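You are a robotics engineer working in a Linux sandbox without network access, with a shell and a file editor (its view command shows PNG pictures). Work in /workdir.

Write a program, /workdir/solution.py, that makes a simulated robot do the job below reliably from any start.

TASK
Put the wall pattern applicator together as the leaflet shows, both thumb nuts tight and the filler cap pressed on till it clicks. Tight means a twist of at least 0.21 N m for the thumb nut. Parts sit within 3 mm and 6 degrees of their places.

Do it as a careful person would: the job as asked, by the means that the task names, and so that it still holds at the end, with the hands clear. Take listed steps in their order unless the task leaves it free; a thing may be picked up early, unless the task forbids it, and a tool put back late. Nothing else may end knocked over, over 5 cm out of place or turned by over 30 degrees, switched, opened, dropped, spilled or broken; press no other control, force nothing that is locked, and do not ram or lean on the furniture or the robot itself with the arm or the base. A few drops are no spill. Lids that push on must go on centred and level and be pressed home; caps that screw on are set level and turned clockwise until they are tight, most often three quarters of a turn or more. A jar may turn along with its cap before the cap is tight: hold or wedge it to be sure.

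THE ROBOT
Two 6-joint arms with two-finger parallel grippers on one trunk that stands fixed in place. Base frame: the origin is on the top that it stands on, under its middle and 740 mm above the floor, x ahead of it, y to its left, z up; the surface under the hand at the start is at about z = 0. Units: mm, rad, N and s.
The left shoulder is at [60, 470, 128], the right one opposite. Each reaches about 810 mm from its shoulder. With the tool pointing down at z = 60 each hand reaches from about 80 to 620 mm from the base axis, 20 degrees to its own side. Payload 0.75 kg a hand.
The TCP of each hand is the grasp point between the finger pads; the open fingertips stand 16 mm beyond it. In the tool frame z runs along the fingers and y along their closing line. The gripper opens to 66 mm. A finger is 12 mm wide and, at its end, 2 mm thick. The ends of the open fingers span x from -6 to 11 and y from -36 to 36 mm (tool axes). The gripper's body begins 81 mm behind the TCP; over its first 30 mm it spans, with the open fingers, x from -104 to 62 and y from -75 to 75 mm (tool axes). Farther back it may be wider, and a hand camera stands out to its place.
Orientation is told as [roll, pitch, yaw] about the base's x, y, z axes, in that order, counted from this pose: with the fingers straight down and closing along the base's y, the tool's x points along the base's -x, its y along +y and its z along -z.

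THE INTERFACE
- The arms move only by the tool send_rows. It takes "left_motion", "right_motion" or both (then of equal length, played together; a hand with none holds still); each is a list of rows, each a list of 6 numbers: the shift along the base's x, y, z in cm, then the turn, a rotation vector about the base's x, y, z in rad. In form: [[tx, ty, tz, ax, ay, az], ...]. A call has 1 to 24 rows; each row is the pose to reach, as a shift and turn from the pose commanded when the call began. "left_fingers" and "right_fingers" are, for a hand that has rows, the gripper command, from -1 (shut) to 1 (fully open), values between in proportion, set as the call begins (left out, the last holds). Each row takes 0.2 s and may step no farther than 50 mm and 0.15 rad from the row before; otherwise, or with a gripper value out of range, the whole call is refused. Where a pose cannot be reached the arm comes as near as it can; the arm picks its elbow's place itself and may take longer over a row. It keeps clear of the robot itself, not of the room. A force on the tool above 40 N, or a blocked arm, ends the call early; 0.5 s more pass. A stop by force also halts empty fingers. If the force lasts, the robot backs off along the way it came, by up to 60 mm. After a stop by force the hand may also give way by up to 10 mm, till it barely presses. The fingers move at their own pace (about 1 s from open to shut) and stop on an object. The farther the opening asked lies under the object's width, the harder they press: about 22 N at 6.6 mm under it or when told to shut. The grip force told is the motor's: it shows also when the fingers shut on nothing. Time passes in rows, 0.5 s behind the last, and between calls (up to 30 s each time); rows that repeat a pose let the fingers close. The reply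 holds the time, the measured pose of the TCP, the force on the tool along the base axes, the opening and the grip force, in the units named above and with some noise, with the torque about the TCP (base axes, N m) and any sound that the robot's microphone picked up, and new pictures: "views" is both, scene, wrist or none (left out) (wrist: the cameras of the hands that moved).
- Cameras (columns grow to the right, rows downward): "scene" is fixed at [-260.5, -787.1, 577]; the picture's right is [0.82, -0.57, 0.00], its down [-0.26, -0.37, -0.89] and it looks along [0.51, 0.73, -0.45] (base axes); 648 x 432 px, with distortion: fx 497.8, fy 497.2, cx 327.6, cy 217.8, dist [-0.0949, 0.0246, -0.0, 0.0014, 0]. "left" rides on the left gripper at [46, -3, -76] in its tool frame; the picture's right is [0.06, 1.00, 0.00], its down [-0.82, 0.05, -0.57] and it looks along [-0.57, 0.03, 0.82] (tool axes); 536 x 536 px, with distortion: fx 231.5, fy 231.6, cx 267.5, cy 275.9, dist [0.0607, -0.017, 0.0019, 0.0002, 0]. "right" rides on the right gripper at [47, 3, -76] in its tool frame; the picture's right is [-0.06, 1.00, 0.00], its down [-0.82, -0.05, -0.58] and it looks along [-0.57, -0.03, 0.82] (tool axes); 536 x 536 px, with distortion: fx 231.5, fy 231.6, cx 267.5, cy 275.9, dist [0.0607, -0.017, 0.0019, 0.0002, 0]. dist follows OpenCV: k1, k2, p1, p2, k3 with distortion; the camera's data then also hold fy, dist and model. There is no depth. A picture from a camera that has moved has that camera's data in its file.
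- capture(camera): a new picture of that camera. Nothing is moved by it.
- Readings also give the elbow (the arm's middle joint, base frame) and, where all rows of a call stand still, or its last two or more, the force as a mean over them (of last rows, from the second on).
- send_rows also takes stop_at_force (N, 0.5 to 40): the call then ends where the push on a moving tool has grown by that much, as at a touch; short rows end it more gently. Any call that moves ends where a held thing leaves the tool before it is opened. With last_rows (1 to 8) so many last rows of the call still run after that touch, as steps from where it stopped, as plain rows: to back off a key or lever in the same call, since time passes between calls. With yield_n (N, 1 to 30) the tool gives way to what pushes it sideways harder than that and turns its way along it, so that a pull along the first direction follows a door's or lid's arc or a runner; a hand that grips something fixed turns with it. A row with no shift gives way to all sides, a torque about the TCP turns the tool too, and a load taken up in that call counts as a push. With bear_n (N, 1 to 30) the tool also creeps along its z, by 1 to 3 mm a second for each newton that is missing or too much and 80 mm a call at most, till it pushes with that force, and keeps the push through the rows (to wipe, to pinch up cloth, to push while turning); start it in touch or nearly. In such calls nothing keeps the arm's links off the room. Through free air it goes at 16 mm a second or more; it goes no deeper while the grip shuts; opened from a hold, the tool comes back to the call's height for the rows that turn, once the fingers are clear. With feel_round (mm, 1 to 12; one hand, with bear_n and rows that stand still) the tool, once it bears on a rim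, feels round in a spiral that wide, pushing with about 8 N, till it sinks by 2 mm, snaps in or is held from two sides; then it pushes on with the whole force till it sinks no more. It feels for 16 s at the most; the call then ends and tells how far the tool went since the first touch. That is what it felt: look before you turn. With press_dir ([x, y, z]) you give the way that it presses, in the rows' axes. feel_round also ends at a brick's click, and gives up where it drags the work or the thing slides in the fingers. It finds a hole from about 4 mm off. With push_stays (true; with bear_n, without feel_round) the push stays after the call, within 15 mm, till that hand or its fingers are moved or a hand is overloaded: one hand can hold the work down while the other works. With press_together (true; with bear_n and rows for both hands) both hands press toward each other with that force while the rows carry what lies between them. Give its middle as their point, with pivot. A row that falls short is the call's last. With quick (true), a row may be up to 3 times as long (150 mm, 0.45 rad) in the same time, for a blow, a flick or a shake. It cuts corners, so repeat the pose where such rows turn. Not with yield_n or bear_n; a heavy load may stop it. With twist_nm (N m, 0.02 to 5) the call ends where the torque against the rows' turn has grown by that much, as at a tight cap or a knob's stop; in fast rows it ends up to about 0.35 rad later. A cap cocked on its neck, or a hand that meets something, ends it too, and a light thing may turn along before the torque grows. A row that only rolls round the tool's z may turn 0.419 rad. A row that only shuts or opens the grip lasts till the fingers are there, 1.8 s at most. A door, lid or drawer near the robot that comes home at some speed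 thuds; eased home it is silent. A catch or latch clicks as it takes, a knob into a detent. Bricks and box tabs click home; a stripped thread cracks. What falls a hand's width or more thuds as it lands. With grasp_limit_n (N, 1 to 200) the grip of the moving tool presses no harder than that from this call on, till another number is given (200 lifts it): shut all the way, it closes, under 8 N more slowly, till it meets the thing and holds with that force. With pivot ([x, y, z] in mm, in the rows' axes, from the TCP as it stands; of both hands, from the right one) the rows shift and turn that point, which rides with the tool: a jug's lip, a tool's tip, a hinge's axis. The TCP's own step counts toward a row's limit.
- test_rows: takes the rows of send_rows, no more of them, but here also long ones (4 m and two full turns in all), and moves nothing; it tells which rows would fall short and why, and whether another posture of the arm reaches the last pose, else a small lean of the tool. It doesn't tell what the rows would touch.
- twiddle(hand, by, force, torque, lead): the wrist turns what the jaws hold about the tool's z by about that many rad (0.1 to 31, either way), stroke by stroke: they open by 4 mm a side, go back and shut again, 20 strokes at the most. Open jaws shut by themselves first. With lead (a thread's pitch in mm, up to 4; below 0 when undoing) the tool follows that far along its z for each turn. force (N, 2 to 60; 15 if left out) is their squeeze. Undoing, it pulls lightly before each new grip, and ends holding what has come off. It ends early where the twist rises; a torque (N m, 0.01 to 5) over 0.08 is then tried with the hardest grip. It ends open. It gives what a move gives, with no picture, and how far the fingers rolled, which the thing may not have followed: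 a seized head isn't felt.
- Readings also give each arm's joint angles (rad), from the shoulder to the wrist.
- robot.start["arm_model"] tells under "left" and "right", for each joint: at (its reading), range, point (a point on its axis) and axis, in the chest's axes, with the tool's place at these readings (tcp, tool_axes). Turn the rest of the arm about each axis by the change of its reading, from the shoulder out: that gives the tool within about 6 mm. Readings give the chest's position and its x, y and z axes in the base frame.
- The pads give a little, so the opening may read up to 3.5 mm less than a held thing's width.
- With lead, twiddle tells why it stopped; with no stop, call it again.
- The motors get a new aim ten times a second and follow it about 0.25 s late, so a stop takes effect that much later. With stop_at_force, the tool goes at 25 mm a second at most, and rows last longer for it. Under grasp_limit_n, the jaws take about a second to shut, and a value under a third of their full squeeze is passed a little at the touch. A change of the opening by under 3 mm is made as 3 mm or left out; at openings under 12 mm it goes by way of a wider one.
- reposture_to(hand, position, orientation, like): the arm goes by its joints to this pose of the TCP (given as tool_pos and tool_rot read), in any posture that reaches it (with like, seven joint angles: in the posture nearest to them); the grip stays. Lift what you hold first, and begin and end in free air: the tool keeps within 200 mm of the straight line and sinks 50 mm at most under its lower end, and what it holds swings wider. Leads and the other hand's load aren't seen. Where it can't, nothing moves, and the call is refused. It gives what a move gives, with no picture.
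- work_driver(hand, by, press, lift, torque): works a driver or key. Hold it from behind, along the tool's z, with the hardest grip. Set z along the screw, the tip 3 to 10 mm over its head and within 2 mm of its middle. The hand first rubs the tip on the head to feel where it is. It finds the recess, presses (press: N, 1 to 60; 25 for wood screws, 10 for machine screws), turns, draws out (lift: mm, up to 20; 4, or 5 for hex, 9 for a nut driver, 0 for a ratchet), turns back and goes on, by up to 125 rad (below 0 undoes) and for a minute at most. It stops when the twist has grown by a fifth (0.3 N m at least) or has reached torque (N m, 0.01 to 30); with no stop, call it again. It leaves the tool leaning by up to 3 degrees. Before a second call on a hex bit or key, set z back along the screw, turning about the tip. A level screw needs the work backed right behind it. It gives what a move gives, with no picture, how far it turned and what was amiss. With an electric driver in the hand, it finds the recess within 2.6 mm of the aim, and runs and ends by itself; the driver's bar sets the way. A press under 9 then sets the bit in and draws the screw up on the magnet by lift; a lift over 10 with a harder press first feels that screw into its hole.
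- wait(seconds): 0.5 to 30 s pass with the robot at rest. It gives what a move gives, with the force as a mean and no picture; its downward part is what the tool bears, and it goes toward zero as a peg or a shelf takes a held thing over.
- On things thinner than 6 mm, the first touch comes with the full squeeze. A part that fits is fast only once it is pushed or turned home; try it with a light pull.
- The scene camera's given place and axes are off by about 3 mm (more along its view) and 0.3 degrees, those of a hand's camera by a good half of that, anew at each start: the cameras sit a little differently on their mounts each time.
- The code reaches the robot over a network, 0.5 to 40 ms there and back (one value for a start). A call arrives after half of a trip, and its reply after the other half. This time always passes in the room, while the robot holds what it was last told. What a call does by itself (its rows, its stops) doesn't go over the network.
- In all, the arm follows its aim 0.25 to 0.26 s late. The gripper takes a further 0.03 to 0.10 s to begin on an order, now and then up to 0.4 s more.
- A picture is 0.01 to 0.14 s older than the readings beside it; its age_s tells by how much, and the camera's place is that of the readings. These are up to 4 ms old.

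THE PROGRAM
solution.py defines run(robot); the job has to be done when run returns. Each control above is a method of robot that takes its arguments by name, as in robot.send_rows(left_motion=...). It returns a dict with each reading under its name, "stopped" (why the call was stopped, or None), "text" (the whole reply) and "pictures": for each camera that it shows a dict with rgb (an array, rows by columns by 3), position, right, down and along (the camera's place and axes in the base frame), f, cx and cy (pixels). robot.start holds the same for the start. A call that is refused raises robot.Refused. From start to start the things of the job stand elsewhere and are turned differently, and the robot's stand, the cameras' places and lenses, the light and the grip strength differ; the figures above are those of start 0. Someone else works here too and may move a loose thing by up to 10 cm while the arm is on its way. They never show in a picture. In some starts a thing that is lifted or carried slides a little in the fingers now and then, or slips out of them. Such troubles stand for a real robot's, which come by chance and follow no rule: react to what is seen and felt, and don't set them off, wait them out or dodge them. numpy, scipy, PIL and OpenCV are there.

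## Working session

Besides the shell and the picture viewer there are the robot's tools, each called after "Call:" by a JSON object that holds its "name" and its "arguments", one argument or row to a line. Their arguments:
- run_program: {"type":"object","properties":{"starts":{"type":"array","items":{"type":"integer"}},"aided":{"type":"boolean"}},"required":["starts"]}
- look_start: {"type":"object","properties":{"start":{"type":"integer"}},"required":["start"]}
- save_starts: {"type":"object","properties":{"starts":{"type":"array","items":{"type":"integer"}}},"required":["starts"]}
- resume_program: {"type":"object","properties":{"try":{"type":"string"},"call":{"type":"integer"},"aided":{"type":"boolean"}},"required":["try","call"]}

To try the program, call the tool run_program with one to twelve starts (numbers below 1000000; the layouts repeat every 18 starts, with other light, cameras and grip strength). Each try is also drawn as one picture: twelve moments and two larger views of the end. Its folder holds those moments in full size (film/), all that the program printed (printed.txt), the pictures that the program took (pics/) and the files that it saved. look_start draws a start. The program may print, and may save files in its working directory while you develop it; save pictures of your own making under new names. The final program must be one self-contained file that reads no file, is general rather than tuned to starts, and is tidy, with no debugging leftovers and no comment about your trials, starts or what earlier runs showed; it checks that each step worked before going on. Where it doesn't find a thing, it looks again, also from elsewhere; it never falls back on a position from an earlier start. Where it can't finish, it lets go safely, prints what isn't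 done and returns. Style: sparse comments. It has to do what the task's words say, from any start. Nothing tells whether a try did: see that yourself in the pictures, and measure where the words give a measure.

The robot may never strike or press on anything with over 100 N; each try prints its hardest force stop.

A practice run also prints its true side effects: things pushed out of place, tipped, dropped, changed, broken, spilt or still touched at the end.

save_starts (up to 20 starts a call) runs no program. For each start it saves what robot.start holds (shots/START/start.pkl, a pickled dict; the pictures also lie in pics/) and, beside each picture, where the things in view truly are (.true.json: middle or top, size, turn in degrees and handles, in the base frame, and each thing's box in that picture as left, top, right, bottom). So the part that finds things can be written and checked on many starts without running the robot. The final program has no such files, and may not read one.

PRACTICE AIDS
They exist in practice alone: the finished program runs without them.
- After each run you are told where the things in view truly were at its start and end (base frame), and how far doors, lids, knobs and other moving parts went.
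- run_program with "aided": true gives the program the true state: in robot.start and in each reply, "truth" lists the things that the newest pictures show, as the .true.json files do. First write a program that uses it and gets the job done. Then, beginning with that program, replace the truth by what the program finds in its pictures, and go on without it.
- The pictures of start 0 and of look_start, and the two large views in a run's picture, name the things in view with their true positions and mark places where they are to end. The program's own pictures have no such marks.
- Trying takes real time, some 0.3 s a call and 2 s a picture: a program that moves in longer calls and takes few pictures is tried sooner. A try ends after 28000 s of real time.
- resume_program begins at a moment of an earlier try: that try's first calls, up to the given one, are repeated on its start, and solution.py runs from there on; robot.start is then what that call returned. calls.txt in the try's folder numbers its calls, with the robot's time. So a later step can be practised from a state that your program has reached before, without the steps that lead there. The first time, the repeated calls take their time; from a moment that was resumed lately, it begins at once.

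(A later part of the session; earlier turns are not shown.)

View /workdir/v/a.png

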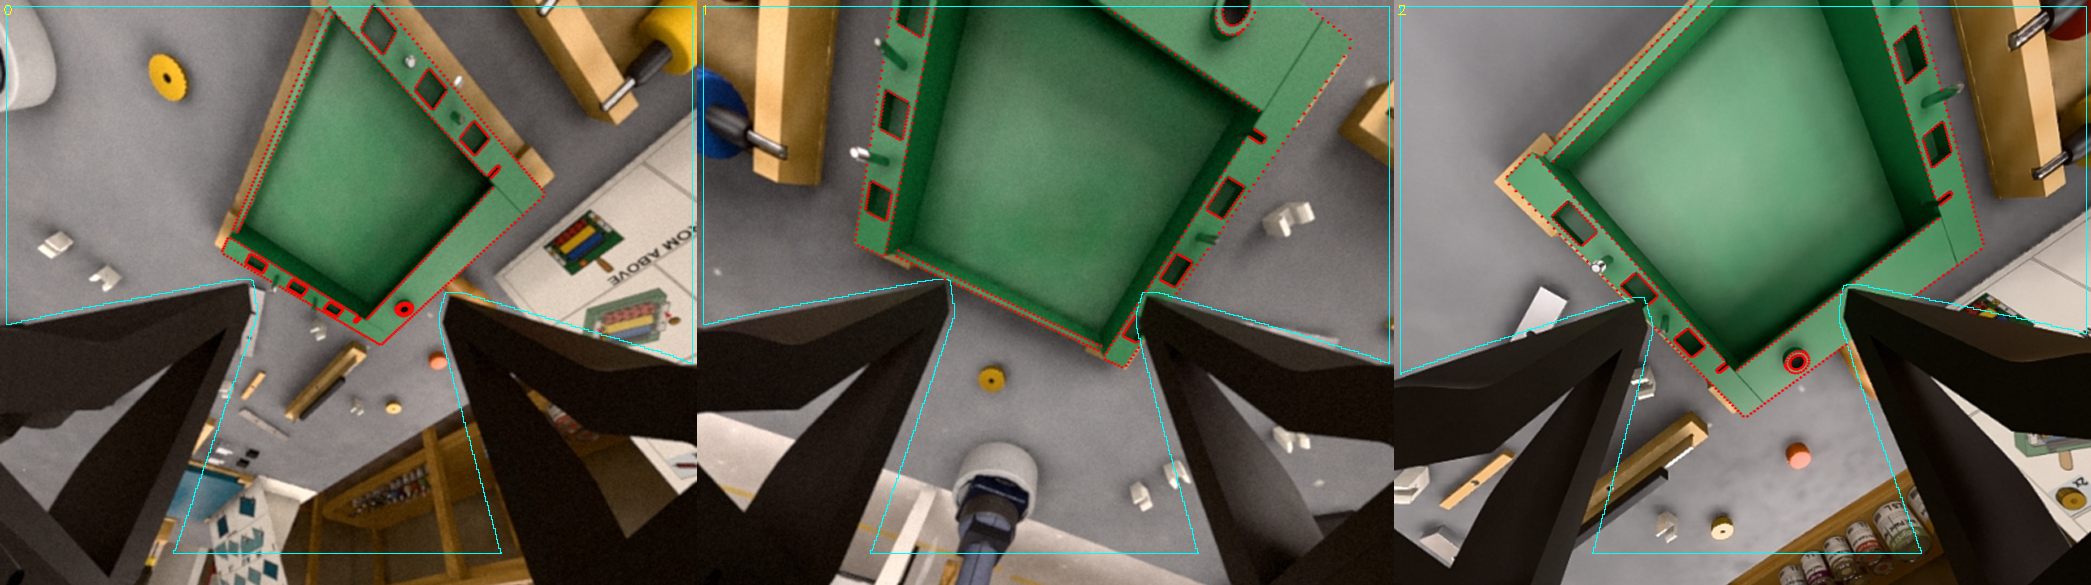

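```bash
cd /workdir && ls && ls p runs && cat build.py && cat p/0_base.py p/1_arm.py
```

```text
a1.py
a2.py
a3.py
a4.py
a5.py
a6.py
base0.py
build.py
cal.py
cam_004_start0.pkl
cam_006_start0.pkl
cam_006_start13.pkl
dev0.py
dev_a.py
dev_b.py
dev_h.py
eng.py
logs.py
m3.py
m9.py
mont.py
off.py
old
p
pics
rl.py
runs
shots
solution.py
src.py
start0
t1.py
v
z.py
p:
0_base.py
1_arm.py
2_view.py
3_parts.py
4_calib.py

runs:
002_start1
003_start0
004_start0
005_start1
005_start12
005_start9
006_start0
006_start13
007_start0
007_start9
008_start0
009_start0
010_start0
import sys,glob
s=''.join(open(f).read() for f in sorted(glob.glob('p/*.py')))
open('src.py','w').write(s)
for f in sys.argv[1:]: s+=open(f).read()
open('solution.py','w').write(s)
compile(s,'solution.py','exec')
"""Assembles the wall pattern applicator with two arms and their wrist cameras.

Lengths are in mm, angles in rad, poses are 4x4 matrices in the base frame.
"""
import copy
import itertools
import math
from collections import namedtuple
from functools import cached_property

import cv2
import numpy as np
from scipy.optimize import least_squares
from scipy.spatial import ConvexHull
from scipy.spatial.transform import Rotation

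X, Y, Z = np.eye(3)
DEG = math.pi / 180
norm = np.linalg.norm


class Trouble(Exception):
    """A step did not work out."""


# ---------------------------------------------------------------- poses

def shift(x=0.0, y=0.0, z=0.0):
    M = np.eye(4)
    M[:3, 3] = x, y, z
    return M


def turn(vector):
    M = np.eye(4)
    M[:3, :3] = cv2.Rodrigues(np.array(vector, float))[0]
    return M


def exp(d):
    M = turn(d[3:])
    M[:3, 3] = d[:3]
    return M


def log(M):
    return np.r_[M[:3, 3], Rotation.from_matrix(M[:3, :3]).as_rotvec()]


def inv(M):
    N = np.eye(4)
    N[:3, :3] = M[:3, :3].T
    N[:3, 3] = -M[:3, 3] @ M[:3, :3]
    return N


def apply(M, points):
    return np.asarray(points, float) @ M[:3, :3].T + M[:3, 3]


def placed(M, point):
    """The orientation of M at another point."""
    N = M.copy()
    N[:3, 3] = point
    return N


def apart(A, B):
    """Distance and angle between two poses."""
    cos = (np.sum(A[:3, :3] * B[:3, :3]) - 1) / 2
    return norm(A[:3, 3] - B[:3, 3]), math.acos(min(1, max(-1, cos)))


DOWN = turn(math.pi * Y)


# ---------------------------------------------------------------- kinematics

SIDE = {"left": -1, "right": 1}
UPPER, FORE, HAND = math.hypot(59.5, 300), 300.0, 199.8
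CRANK = math.atan2(59.5, 300)
LOW = np.array([-3.0, -1.75, 0.33, -2.9, 0.25, -2.97])
HIGH = np.array([3.0, 1.2, 3.03, 2.9, 2.15, 2.97])
FRICTION = np.array([4.0, 8.5, 6.0, 2.5, 2.0, 2.0]) * 1e-3  # half of each joint's dead band


def shoulder(side):
    return np.array([60.0, -470.0 * SIDE[side], 128.0])


def forward(side, q):
    s = SIDE[side]
    return (shift(*shoulder(side)) @ turn(s * q[0] * Z) @ turn(q[1] * Y) @ shift(59.5, 0, 300)
            @ turn(q[2] * Y) @ shift(z=FORE) @ turn(s * q[3] * Z) @ turn(q[4] * Y)
            @ turn(s * q[5] * Z) @ shift(z=HAND))


def inverse(side, M):
    s = SIDE[side]
    x, y, z = M[:3, 3] - HAND * M[:3, 2] - shoulder(side)
    cos = (x * x + y * y + z * z - UPPER ** 2 - FORE ** 2) / (2 * UPPER * FORE)
    if abs(cos) > 1:
        return None
    bend, waist = math.acos(cos), math.atan2(y, x)
    lift = math.atan2(math.hypot(x, y), z) - math.atan2(FORE * math.sin(bend), UPPER + FORE * cos)
    ca, sa, cb, sb = math.cos(waist), math.sin(waist), math.cos(lift + bend), math.sin(lift + bend)
    W = np.array([[ca * cb, sa * cb, -sb], [-sa, ca, 0], [ca * sb, sa * sb, cb]]) @ M[:3, :3]
    return np.array([s * waist, lift - CRANK, bend + CRANK, s * math.atan2(W[1, 2], W[0, 2]),
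                     math.acos(min(1, max(-1, W[2, 2]))), s * math.atan2(W[2, 1], -W[2, 0])])


# ---------------------------------------------------------------- one arm

class Arm:
    """Moves one arm by its true, calibrated tool pose, making up for the joints' friction."""

    def __init__(self, robot, side):
        self.robot, self.side = robot, side
        self.read(robot.start)
        self.aim = self.q.copy()
        self.fix = np.zeros(15)  # joint offsets, base shift, flange error
        self.sightings = []
        self.given_mount = inv(self.reading) @ camera_pose(robot.start["pictures"][side])
        self.mount = self.given_mount
        self.load = None
        self.text = ""

    def read(self, reply):
        side = self.side
        M = shift(*reply[side + "_tool_pos"])
        M[:3, :3] = Rotation.from_euler("xyz", reply[side + "_tool_rot"]).as_matrix()
        self.q = np.delete(reply[side + "_joint angles"], 2)
        self.note(M @ DOWN)
        self.width = reply[side + "_gripper_width"]
        self.squeeze = reply[side + "_gripper_force"]
        self.force = np.array(reply[side + "_contact_force"])
        self.stopped, self.text = reply["stopped"], reply["text"]

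    def note(self, reading):
        """Takes the joint angles from the tool's pose, which is told more finely."""
        self.reading = reading
        q = inverse(self.side, reading)
        if q is not None and np.abs(q - self.q).max() < 0.02:
            self.q = q

    def tool(self, q=None, fix=None):
        q = self.q if q is None else q
        fix = self.fix if fix is None else fix
        return shift(*fix[6:9]) @ forward(self.side, q + fix[:6]) @ exp(fix[9:])

    def solve(self, M, slack=0.0):
        """Joint readings that put the tool at M, or None."""
        q = inverse(self.side, shift(*-self.fix[6:9]) @ M @ inv(exp(self.fix[9:])))
        if q is None:
            return None
        q -= self.fix[:6]
        return q if (q > LOW - slack).all() and (q < HIGH + slack).all() else None

    def rows(self, aims):
        start = forward(self.side, self.aim)
        rows = []
        for aim in aims:
            M = forward(self.side, aim)
            rows.append([*(M[:3, 3] - start[:3, 3]) / 10, *log(M @ inv(start))[3:]])
        return rows

    def send(self, rows, opening=None, **options):
        options[self.side + "_motion"] = [[float(v) for v in row] for row in rows]
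        if opening is not None:
            options[self.side + "_fingers"] = float(np.clip(opening / 33 - 1, -1, 1))
        self.read(self.robot.send_rows(**options))

    def follow(self, path, pressing=False, **options):
        """Runs through joint vectors, one a row, each joint's aim leading it by its friction."""
        start = mark = self.q
        way = np.zeros(6)
        lead = np.clip(self.aim - self.q, -FRICTION, FRICTION)
        aims = []
        for q in path:
            moved = np.abs(q - mark) > 2e-4
            way = np.where(moved, np.sign(q - mark), way)
            mark = np.where(moved, q, mark)
            lead = np.where(moved, way * FRICTION, lead)
            aims.append(q + lead)
        for k in range(0, len(aims), 24):
            self.send(self.rows(aims[k:k + 24]), **options)
            self.aim = aims[k:k + 24][-1]
            if self.stopped:
                self.aim = self.q.copy()
                return False
        if not pressing:
            slid = (way != 0) & ((way * (self.q - start) > 3e-4) | (np.abs(np.array(path) - start).max(0) > 0.02))
            self.aim = self.q + np.where(slid, lead, np.clip(self.aim - self.q, -FRICTION, FRICTION))
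        return True

    def paced(self, way, step):
        """Samples way(0..1) into rows of at most step mm that ease out at the end."""
        ts = np.linspace(0, 1, 13)
        poses = [self.tool(way(t)) for t in ts]
        gaps = [apart(a, b) for a, b in zip(poses, poses[1:])]
        run = np.r_[0, np.cumsum([max(d / step, a / 0.1) + 1e-9 for d, a in gaps])]
        ease = min(0.7, run[-1] / 2)
        marks = np.linspace(0, run[-1] - ease, math.ceil(run[-1] - ease) + 1)[1:]
        return [way(t) for t in np.interp([*marks, run[-1] - 0.3 * ease, run[-1], run[-1]], run, ts)]

    def straight(self, goal, step=30):
        start = self.tool()
        twist = log(goal @ inv(start))[3:]

        def way(t):
            q = self.solve(placed(turn(t * twist) @ start, (1 - t) * start[:3, 3] + t * goal[:3, 3]), 0.07)
            if q is None:
                raise Trouble("out of reach")
            return q
        return self.paced(way, step)

    def line(self, goal, step=30, **options):
        return self.follow(self.straight(goal, step), **options)

    def swing(self, q, **options):
        start = self.q
        return self.follow(self.paced(lambda t: start + t * (q - start), 36), **options)

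    def settle(self, goal, within=0.4, tries=4, step=15):
        """Goes to the goal and corrects until the readings agree with it."""
        for _ in range(tries):
            distance, angle = apart(self.tool(), goal)
            if distance < within and angle < within / 60:
                return True
            if not self.line(goal, step):
                return False
        return apart(self.tool(), goal)[0] < 2 * within

    def grip(self, opening, rows=1, **options):
        self.send([[0] * 6] * rows, opening, **options)

    def look(self):
        picture = self.robot.capture(camera=self.side)["pictures"][self.side]
        self.note(camera_pose(picture) @ inv(self.given_mount))
        return View(self, picture)
```

```bash
cd /workdir && cat p/2_view.py p/3_parts.py p/4_calib.py
```

```text
# ---------------------------------------------------------------- shapes

def hull(corners):
    """A convex solid as rows (normal, offset); inside, every row is negative."""
    planes = ConvexHull(corners).equations
    return planes[np.unique(planes.round(4), axis=0, return_index=True)[1]]


def cuboid(low, high):
    return np.c_[np.r_[np.eye(3), -np.eye(3)], np.r_[-np.maximum(low, high), np.minimum(low, high)]]


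def moved(solids, M):
    back = inv(M)
    return [solid @ back for solid in solids]


def hidden(solids, eye, points, grow):
    """Which points lie behind or inside the solids, grown by so many mm, seen from the eye."""
    mask = np.zeros(len(points), bool)
    rays = points - eye
    for solid in solids:
        slope = rays @ solid[:, :3].T + 1e-12
        t = (grow - solid[:, 3] - solid[:, :3] @ eye) / slope
        mask |= np.where(slope < 0, t, 0).max(1) < np.where(slope < 0, 1, t).min(1).clip(None, 1)
    return mask


def clearance(solids, points):
    if not len(points):
        return np.inf
    return min((points @ solid[:, :3].T + solid[:, 3]).max(1).min() for solid in solids)


class Shape:
    """Edges to look for in pictures, with solids and surface points to keep clear of."""

    def __init__(self, spacing):
        self.spacing = spacing
        self.points, self.tangents, self.cloud = (np.zeros((0, 3)) for _ in range(3))
        self.solids, self.barrels = [], []

    def edges(self, points, tangents):
        self.points = np.r_[self.points, points]
        self.tangents = np.r_[self.tangents, np.broadcast_to(tangents, points.shape)]

    def line(self, a, b, spacing=None):
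        a, b = np.array(a, float), np.array(b, float)
        length = norm(b - a)
        n = max(1, round(length / (spacing or self.spacing)))
        end = min(0.25, 0.8 / length)
        self.edges(a + (end + (1 - 2 * end) * (np.arange(n)[:, None] + 0.5) / n) * (b - a), (b - a) / length)

    def outline(self, corners, spacing=None):
        for a, b in zip(corners, corners[1:] + corners[:1]):
            self.line(a, b, spacing)

    def rectangle(self, x0, x1, y0, y1, z, spacing=None):
        self.outline([(x0, y0, z), (x1, y0, z), (x1, y1, z), (x0, y1, z)], spacing)

    def circle(self, centre, radius, n, axis=2):
        a = np.arange(n) * 2 * math.pi / n
        plane = np.roll(np.eye(3), -axis - 1, 0)[:2]
        self.edges(centre + radius * np.c_[np.cos(a), np.sin(a)] @ plane, np.c_[-np.sin(a), np.cos(a)] @ plane)

    def box(self, low, high, drawn=False, grain=5):
        self.solids.append(cuboid(low, high))
        steps = [np.linspace(a, b, math.ceil(abs(b - a) / grain) + 1) for a, b in zip(low, high)]
        grid = np.stack(np.meshgrid(*steps), -1).reshape(-1, 3)
        self.cloud = np.r_[self.cloud, grid[((grid == low) | (grid == high)).any(1)]]
        if drawn:
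            for z in low[2], high[2]:
                self.rectangle(low[0], high[0], low[1], high[1], z)
            for x, y in itertools.product((low[0], high[0]), (low[1], high[1])):
                self.line((x, y, low[2]), (x, y, high[2]), 2)

    def barrel(self, foot, radius, length, n=0, axis=2):
        axes, foot = np.roll(np.eye(3), -axis - 1, 0), np.array(foot, float)
        sides = 8 if radius < 5 else 20
        a = np.arange(sides) * 2 * math.pi / sides
        ring = np.c_[np.cos(a), np.sin(a)] @ axes[:2]
        normals = np.r_[ring, [axes[2], -axes[2]]]
        self.solids.append(np.c_[normals, -normals @ foot - np.r_[[radius * math.cos(a[1] / 2)] * sides, length, 0]])
        along = np.linspace(0, length, math.ceil(length / 5) + 1)[:, None, None] * axes[2]
        self.cloud = np.r_[self.cloud, (foot + radius * ring + along).reshape(-1, 3), [foot, foot + length * axes[2]]]
        if n:
            self.barrels.append((foot, axes[2], radius, length * np.linspace(0.15, 0.85, n)[:, None]))

    def seen_from(self, eye):
        """Edge points and tangents that the shape itself does not hide."""
        points, tangents = [self.points], [self.tangents]
        for foot, axis, radius, heights in self.barrels:
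            out = eye - foot - axis * ((eye - foot) @ axis)
            k = min(radius / norm(out), 1)
            out = out / norm(out)
            across = np.cross(axis, out) * math.sqrt(1 - k * k)
            for side in -1, 1:
                points.append(foot + radius * (k * out + side * across) + heights * axis)
                tangents.append(np.broadcast_to(axis, points[-1].shape))
        points, tangents = np.concatenate(points), np.concatenate(tangents)
        shown = ~hidden(self.solids, eye, points, -0.15)
        return points[shown], tangents[shown]


FINGER = np.array([(-1.4, 0, 16.6), (8.4, 0, 16.6), (8.4, 1.9, 16.6), (-1.4, 1.9, 16.6), (16.7, 20.3, -25),
                   (-16, 20.3, -25), (-27, 3, -55), (24, 3, -55), (24, 30, -60), (-27, 30, -60)])
FINGER_SOLID = hull(FINGER)
PALM = [((-35, -75, -112), (25, 75, -75)), ((-105, -23, -128), (-35, 23, -80)),
        ((25, -12, -100), (56, 12, -50)), ((-40, -40, -235), (62, 40, -100))]
PALM_SOLIDS = [cuboid(*box) for box in PALM]
PALM_CORNERS = np.array([corner for box in PALM for corner in itertools.product(*zip(*box))], float)


def finger_solids(width):
    solid = FINGER_SOLID @ shift(y=-width / 2)
    return [solid, solid * [1, -1, 1, 1]]


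def finger_corners(width):
    corners = FINGER + width / 2 * Y
    return [corners, corners * [1, -1, 1]]


def finger_shape(width):
    shape = Shape(1.5)
    for s in -1, 1:
        y = s * width / 2
        shape.line((8.42, y + s * 1.88, 16.6), (16.65, y + s * 20.32, -25))
        shape.line((-1.4, y - s * 0.08, 16.6), (-23.56, y + s * 6.02, -45))
        shape.line((-1.4, y - s * 0.08, 16.6), (8.42, y - s * 0.08, 16.6), 1)
    return shape


# ---------------------------------------------------------------- pictures

def camera_pose(picture):
    u, _, v = np.linalg.svd(np.array([picture["right"], picture["down"], picture["along"]]).T)
    M = shift(*picture["position"])
    M[:3, :3] = u @ v
    return M


class View:
    """A picture from a wrist camera."""

    def __init__(self, arm, picture):
        self.arm, self.q, self.width = arm, arm.q.copy(), arm.width
        self.rgb = picture["rgb"]
        self.size = self.rgb.shape[0]
        self.lens = np.array([[picture["f"], 0, picture["cx"]], [0, picture["fy"], picture["cy"]], [0, 0, 1]])
        self.dist = np.array(picture["dist"], float)
        self.image = cv2.GaussianBlur(self.rgb.astype(np.float32), (0, 0), 0.6)
        self.update()

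    def update(self):
        self.tool = self.arm.tool(self.q)
        self.pose = self.tool @ self.arm.mount
        self.eye, self.back = self.pose[:3, 3], inv(self.pose)

    def pixels(self, points):
        points = apply(self.back, points)
        k1, k2, p1, p2 = self.dist[:4]
        x, y = (np.clip(points[..., i] / np.maximum(points[..., 2], 1e-3), -1.6, 1.6) for i in (0, 1))
        r = x * x + y * y
        k = 1 + r * (k1 + k2 * r)
        u = x * k + 2 * p1 * x * y + p2 * (r + 2 * x * x)
        v = y * k + p1 * (r + 2 * y * y) + 2 * p2 * x * y
        return np.stack([u, v], -1) * self.lens.diagonal()[:2] + self.lens[:2, 2]

    def ground(self, pixels, z):
        """Where the pixels' rays meet the level z."""
        flat = cv2.undistortPoints(np.array(pixels, float).reshape(-1, 1, 2), self.lens, self.dist)[:, 0]
        rays = np.c_[flat, np.ones(len(flat))] @ self.pose[:3, :3].T
        return self.eye + rays * ((z - self.eye[2]) / np.minimum(rays[:, 2], -1e-3))[:, None]

    @cached_property
    def free(self):
        """Pixels that the fingers leave free."""
        mask = np.ones((self.size, self.size), np.uint8)
        t = np.linspace(0, 1, 7)[:, None, None, None]
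        for corners in finger_corners(self.width):
            chords = (t * corners[:, None] + (1 - t) * corners).reshape(-1, 3)
            cv2.fillConvexPoly(mask, cv2.convexHull(self.pixels(apply(self.tool, chords)).astype(np.int32)), 0)
        mask[[0, -1]] = mask[:, [0, -1]] = mask[int(0.8 * self.size):] = 0
        return cv2.erode(mask, np.ones((7, 7))) > 0

    def sample(self, layer, pixels):
        at = (pixels + 0.5).astype(int).clip(0, self.size - 1)
        return layer[at[..., 1], at[..., 0]]

    def shows(self, points):
        return self.sample(self.free, self.pixels(points))

    @cached_property
    def contrast(self):
        """How well an edge of each of eight directions fits at each pixel."""
        image = cv2.GaussianBlur(self.image, (0, 0), 0.8)
        gx, gy = cv2.Sobel(image, -1, 1, 0) / 8, cv2.Sobel(image, -1, 0, 1) / 8
        xx, xy, yy = (gx * gx).sum(2), (gx * gy).sum(2), (gy * gy).sum(2)
        slopes = [np.sqrt(np.abs(xx * c * c + 2 * xy * c * s + yy * s * s))
                  for c, s in ((math.cos(a), math.sin(a)) for a in np.arange(8) * math.pi / 8)]
        total = np.sqrt(xx + yy) + 8
        return np.array([100 * (slopes[k] - slopes[k - 4]) / total * self.free for k in range(8)], np.int8)

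    @cached_property
    def colours(self):
        """Hue in degrees, saturation and value, with the colour cast taken out."""
        image = self.image
        top, bottom = image.max(2), image.min(2)
        grey = image[(top - bottom < 0.25 * top) & (top > 60) & (top < 230) & self.free]
        gain = np.median(grey / grey.mean(1, keepdims=True), 0) if len(grey) > 5000 else 1
        return cv2.split(cv2.cvtColor((image / gain).astype(np.float32), cv2.COLOR_RGB2HSV))


# ---------------------------------------------------------------- fitting shapes to pictures

def trace(view, shape, M, blinds=None):
    """The shape's visible edge points with their pixels and the edges' normals there."""
    points, tangents = shape.seen_from(apply(inv(M), view.eye))
    world = apply(M, points)
    pixels = view.pixels(world)
    keep = (pixels > 4).all(1) & (pixels < view.size - 5).all(1)
    if blinds is not None:
        keep &= ~hidden(moved(finger_solids(view.width), view.tool), view.eye, world, 1.3)
        keep &= ~hidden(blinds, view.eye, world, 0.8)
    along = view.pixels(world[keep] + 0.1 * tangents[keep] @ M[:3, :3].T) - pixels[keep]
    along /= norm(along, axis=1, keepdims=True) + 1e-12
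    return points[keep], pixels[keep], along[:, ::-1] * [-1, 1]


def match(view, pixels, normals, reach):
    """Offset along each normal to the likeliest edge within reach, and a weight for it."""
    steps = np.arange(-reach - 1.5, reach + 1.6, 0.5)
    line = pixels[:, None] + normals[:, None] * steps[:, None]
    aside = (normals[:, ::-1] * [-1, 1])[:, None]
    profile = sum(cv2.remap(view.image, (line + k * aside).astype(np.float32), None, cv2.INTER_CUBIC,
                            borderMode=cv2.BORDER_REPLICATE) for k in (-1, 0, 1)) / 3
    slope = norm(profile[:, 2:] - profile[:, :-2], axis=2)
    before, here, after = slope[:, :-2], slope[:, 1:-1], slope[:, 2:]
    merit = ((here >= after) & (here > before)) * np.minimum(here, 25) * np.exp(-1.4 * (steps[2:-2] / reach) ** 2)
    best = np.arange(len(pixels)), merit.argmax(1)
    a, b, c = before[best], here[best], after[best]
    offset = steps[2:-2][best[1]] + 0.25 * (a - c) / np.minimum(a - 2 * b + c, -1e-6)
    return offset, ((merit[best] > 0) & (b > 4.5)) * np.minimum(b / 20, 1)


Fit = namedtuple("Fit", "pose score count information")


def fit(shape, M, views, doubt, reaches=(4, 3, 2, 1.5), blinds=(), axes=None):
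    """Refines the pose M; doubt is how far off it may be along and about the given axes."""
    axes = placed(np.eye(4), M[:3, 3]) if axes is None else axes
    local = inv(axes) @ M
    prior = np.diag(1 / np.array(doubt, float) ** 2)
    d, information, good, count = np.zeros(6), prior, 0, 0
    for reach in (*reaches, reaches[-1]):
        M = axes @ exp(d) @ local
        slopes, offsets, weights = [], [], []
        for view in views:
            points, pixels, normals = trace(view, shape, M, blinds)
            if len(points):
                world = apply(M, points)
                push = np.stack([((view.pixels(world + 0.01 * e) - pixels) * normals).sum(1) * 100
                                 for e in axes[:3, :3].T], 1)
                slopes.append(np.c_[push, np.cross(apply(exp(d) @ local, points) - d[:3], push)])
                for store, value in zip((offsets, weights), match(view, pixels, normals, reach)):
                    store.append(value)
        if not slopes:
            return Fit(M, 0, 0, prior)
        J, offset, weight = np.concatenate(slopes), np.concatenate(offsets), np.concatenate(weights)
        step = np.zeros(6)
        for scale in 0.6, 0.4, 0.25, 0.25:
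            w = weight ** 2 / (1 + ((offset - J @ step) / (scale * reach)) ** 2)
            information = J.T @ (J * w[:, None]) + prior
            step = np.linalg.solve(information, J.T @ (w * offset) - prior @ d)
        d = d + step
        good, count = ((np.abs(offset - J @ step) < 0.7) & (weight > 0)).sum(), len(offset)
    return Fit(axes @ exp(d) @ local, good / count, count, information)


def search(shape, guesses, views, reach, step, best=3):
    """Slides each guess over the table and returns the poses whose edges fit best."""
    span = np.arange(-reach, reach + 0.01, step)
    moves = np.stack(np.meshgrid(span, span), -1).reshape(-1, 2)
    found = []
    for M in guesses:
        total, count = 0, 10
        for view in views:
            points, pixels, normals = trace(view, shape, M)
            pick = np.flatnonzero(view.sample(view.free, pixels))
            pick = pick[::1 + len(pick) // 120]
            world, pixels = apply(M, points[pick]), pixels[pick]
            way = np.round(np.arctan2(normals[pick, 1], normals[pick, 0]) * 8 / math.pi).astype(int) % 8
            drift = np.stack([view.pixels(world + e) - pixels for e in (X, Y)], 1)
            at = (pixels[:, None] + moves @ drift + 0.5).astype(int).clip(0, view.size - 1)
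            total = total + view.contrast[way[:, None], at[..., 1], at[..., 0]].sum(0)
            count += len(pick)
        found.append((total.max() / count, shift(*moves[total.argmax()]) @ M))
    return [M for _, M in sorted(found, key=lambda f: -f[0])[:best]]


def best_fit(shape, guesses, views, doubt, **options):
    return max((fit(shape, M, views, doubt, **options) for M in guesses),
               key=lambda f: f.score * f.count / (f.count + 10))


# ---------------------------------------------------------------- the kit

TOP = 56  # the frame's top above the table
RAIL = 107  # pockets and studs lie this far to each side
STUD, PIN, SLOT, NECK = -26, 26, 86, (120, -50)


def frame_shape():
    shape = Shape(4)
    for s in -1, 1:
        shape.box((-88, s * 96, 0), (140, s * 118, TOP))
        shape.line((-88, s * 118, TOP), (140, s * 118, TOP))
        shape.line((-88, s * 96, TOP), (83, s * 96, TOP))
        shape.line((-88, s * 96, TOP), (-88, s * 118, TOP))
        for x in -88, 140:
            shape.line((x, s * 118, 28), (x, s * 118, TOP))
        for x in -52, 0, 52:
            shape.rectangle(x - 10.4, x + 10.4, s * RAIL - 7.4, s * RAIL + 7.4, TOP, 2)
        for x in SLOT - 2, SLOT + 2:
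            shape.line((x, s * 96, TOP), (x, s * RAIL, TOP), 2)
        shape.line((SLOT - 2, s * RAIL, TOP), (SLOT + 2, s * RAIL, TOP), 2)
        shape.barrel((STUD, s * RAIL, TOP), 3, 34)
        shape.barrel((PIN, s * RAIL, TOP), 3, 28)
    shape.box((96, -96, 0), (140, 96, TOP))
    shape.line((96, -96, TOP), (96, 96, TOP))
    shape.line((140, -118, TOP), (140, 118, TOP))
    shape.box((-88, -96, 0), (-83, 96, 42))
    for x in -88, -83:
        shape.line((x, -96, 42), (x, 96, 42))
    shape.barrel((*NECK, TOP), 10, 8, 3)
    for radius in 10, 6.5:
        shape.circle((*NECK, TOP + 8), radius, 24)
    shape.barrel((140, 0, 40), 15, 94, axis=0)
    return shape


def block_shape():
    shape = Shape(1.6)
    half = [(10, 0), (10, 26), (7.3, 26), (4.3, 22), (4.3, 12.5)]
    profile = half + [(-x, z) for x, z in half[::-1]]
    for y in -7, 7:
        shape.outline([(x, y, z) for x, z in profile])
    for x, z in profile:
        if z != 22:
            shape.line((x, -7, z), (x, 7, z))
    shape.box((-10, -7, 0), (10, 7, 12.5))
    for s in -1, 1:
        shape.box((s * 10, -7, 0), (s * 4.3, 7, 22))
        shape.box((s * 10, -7, 0), (s * 7.3, 7, 26))
    return shape


def roller_shape():
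    shape = Shape(4)
    shape.barrel((0, -74.5, 0), 25, 149, 30, axis=1)
    for s in -1, 1:
        shape.circle((0, s * 74.2, 0), 24.5, 30, axis=1)
        shape.barrel((0, s * 84.75 - 10.25, 0), 9.7, 20.5, 8, axis=1)
        shape.circle((0, s * 95, 0), 9.2, 16, axis=1)
        shape.barrel((0, s * 105.5 - 10.5, 0), 4, 21, 6, axis=1)
    return shape


def wiper_shape():
    shape = Shape(4)
    shape.box((-1.5, -106, 0), (1.5, 106, 33), drawn=True)
    shape.box((-5, -69, 33), (5, 69, 45), drawn=True)
    return shape


def bar_shape():
    shape = Shape(3)
    shape.box((-68, -10, 0), (68, 10, 10), drawn=True)
    for x, z in itertools.product((STUD, PIN), (0, 10)):
        shape.circle((x, 0, z), 3.5, 16)
    return shape


def nut_shape():
    shape = Shape(2)
    shape.barrel((0, 0, 6), 14.1, 10, 4)
    shape.barrel((0, 0, 0), 7, 6)
    for z, radius, n in (6, 14.1, 30), (16, 14.1, 30), (16, 3, 14), (0, 3, 14):
        shape.circle((0, 0, z), radius, n)
    return shape


def cap_shape():
    shape = Shape(2)
    shape.barrel((0, 0, 0), 13.8, 16, 5)
    for z in 0, 16:
        shape.circle((0, 0, z), 13.8 if z == 0 else 13.6, 30)
    return shape


FRAME = frame_shape()


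# ---------------------------------------------------------------- calibration

def heading(arm, point):
    x, y, _ = point - shoulder(arm.side)
    return math.atan2(y, x)


def outward(azimuth, tilt=0.0, lean=0.0, spin=0.0):
    """Tool orientation that points down, tilted away along the azimuth."""
    return turn(azimuth * Z) @ turn(-tilt * Y) @ turn(lean * X) @ turn(spin * Z) @ DOWN


def around_shoulder(arm, azimuth, radius, z, tilt=0):
    a = SIDE[arm.side] * azimuth * DEG
    x, y, _ = shoulder(arm.side)
    return placed(outward(a, tilt * DEG), (x + radius * math.cos(a), y + radius * math.sin(a), z))


def viewpoint(arm, point, distance, tilt=0, lean=0, spin=0):
    """Joints that show the point above the fingertips, tilting farther as the reach needs it."""
    for more in range(0, 65, 5):
        R = outward(heading(arm, point), (tilt + more) * DEG, lean * DEG, spin * DEG)
        q = arm.solve(placed(R, point - R[:3, :3] @ (arm.mount[:3, 3] + distance * np.array([-0.15, 0, 0.99]))))
        if q is not None:
            return q
    return None


def find_mount(arm, views):
    """Finds how the camera sits on the hand from the fingers' outline."""
    blend = copy.copy(views[0])
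    blend.image = np.mean([view.image for view in views], 0)
    found = fit(finger_shape(blend.width), blend.tool, [blend], [2, 2, 2, 0.002, 0.002, 0.002],
                (12, 10, 8, 5, 3, 2), None, blend.pose)
    if found.score > 0.5:
        arm.mount = inv(found.pose) @ blend.pose


def frame_outline(views):
    """Rough middle and turn (but for quarter turns) of the green frame."""
    x, y = np.meshgrid(np.arange(0, 800, 4.0), np.arange(-600, 600, 4.0))
    grid = np.stack([x, y, np.full_like(x, TOP - 10)], -1)
    votes, seen = 0, 0
    for view in views:
        hue, saturation, value = view.colours
        pixels = view.pixels(grid)
        green = (hue > 95) & (hue < 165) & (saturation > 0.15) & (value > 25) & view.free
        votes, seen = votes + view.sample(green, pixels), seen + view.sample(view.free, pixels)
    mask = cv2.morphologyEx((votes > 0.45 * seen).astype(np.uint8), cv2.MORPH_OPEN, np.ones((7, 7)))
    n, labels, stats, _ = cv2.connectedComponentsWithStats(mask)
    if n < 2 or stats[1:, 4].max() < 1200:
        return None
    middle, _, angle = cv2.minAreaRect(grid[labels == 1 + stats[1:, 4].argmax()][:, :2].astype(np.float32))
    return shift(*middle) @ turn(angle * DEG * Z)


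def sight_frame(view, guesses, wide):
    """Fits the frame in one picture and keeps the result to calibrate that arm."""
    if wide:
        tips = [(0, 0, 0), (0.05, 0, 0), (-0.05, 0, 0), (0, 0.05, 0), (0, -0.05, 0)]
        eye = shift(*view.eye)
        guesses = [eye @ turn(tip) @ inv(eye) @ M @ turn(a * Z)
                   for M in guesses for tip in tips for a in np.arange(-0.09, 0.1, 0.03)]
        guesses = [placed(M, (*view.ground(view.pixels(M[:3, 3]), 0)[0, :2], 0)) for M in guesses]
    guesses = search(FRAME, guesses, [view], 44 if wide else 14, 2, 4 if wide else 1)
    M = best_fit(FRAME, guesses, [view], [15] * 3 + [0.06] * 3, reaches=(8, 6, 4, 3, 2)).pose
    found = fit(FRAME, M, [view], [15] * 3 + [0.06] * 3, (2, 1.5), axes=M)
    if found.score < 0.65 or found.count < 150:
        return None
    lever = inv(found.pose) @ view.pose
    carry = np.block([[np.eye(3), np.cross(np.eye(3), lever[:3, 3])], [np.zeros((3, 3)), np.eye(3)]])
    spread = np.linalg.inv(found.information) + carry @ np.diag([0.25 ** 2] * 3 + [6e-4 ** 2] * 3) @ carry.T
    view.arm.sightings.append((view.q, lever, np.linalg.cholesky(np.linalg.inv(spread)).T))
    return found.pose


def calibrate(arms, frame):
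    """Fits each arm's errors and the frame's pose to all sightings; returns that pose."""
    doubt = np.r_[[0.05] * 6, [4] * 3, [0.6] * 3, [0.003] * 3]

    def pose(x):
        return shift(*x[:2]) @ turn(x[2] * Z)

    def misfit(x):
        out = []
        for arm, fix in zip(arms, x[3:].reshape(2, -1)):
            out.append(fix / doubt)
            for q, lever, weight in arm.sightings:
                out.append(weight @ log(lever @ inv(arm.tool(q, fix) @ arm.mount) @ pose(x)))
        return np.concatenate(out)

    start = np.r_[frame[:2, 3], math.atan2(frame[1, 0], frame[0, 0]), arms[0].fix, arms[1].fix]
    x = least_squares(misfit, start, loss="soft_l1", f_scale=3, x_scale=np.r_[5, 5, 0.02, doubt, doubt],
                      ftol=1e-3, max_nfev=15).x
    arms[0].fix, arms[1].fix = x[3:].reshape(2, -1)
    return pose(x)
```

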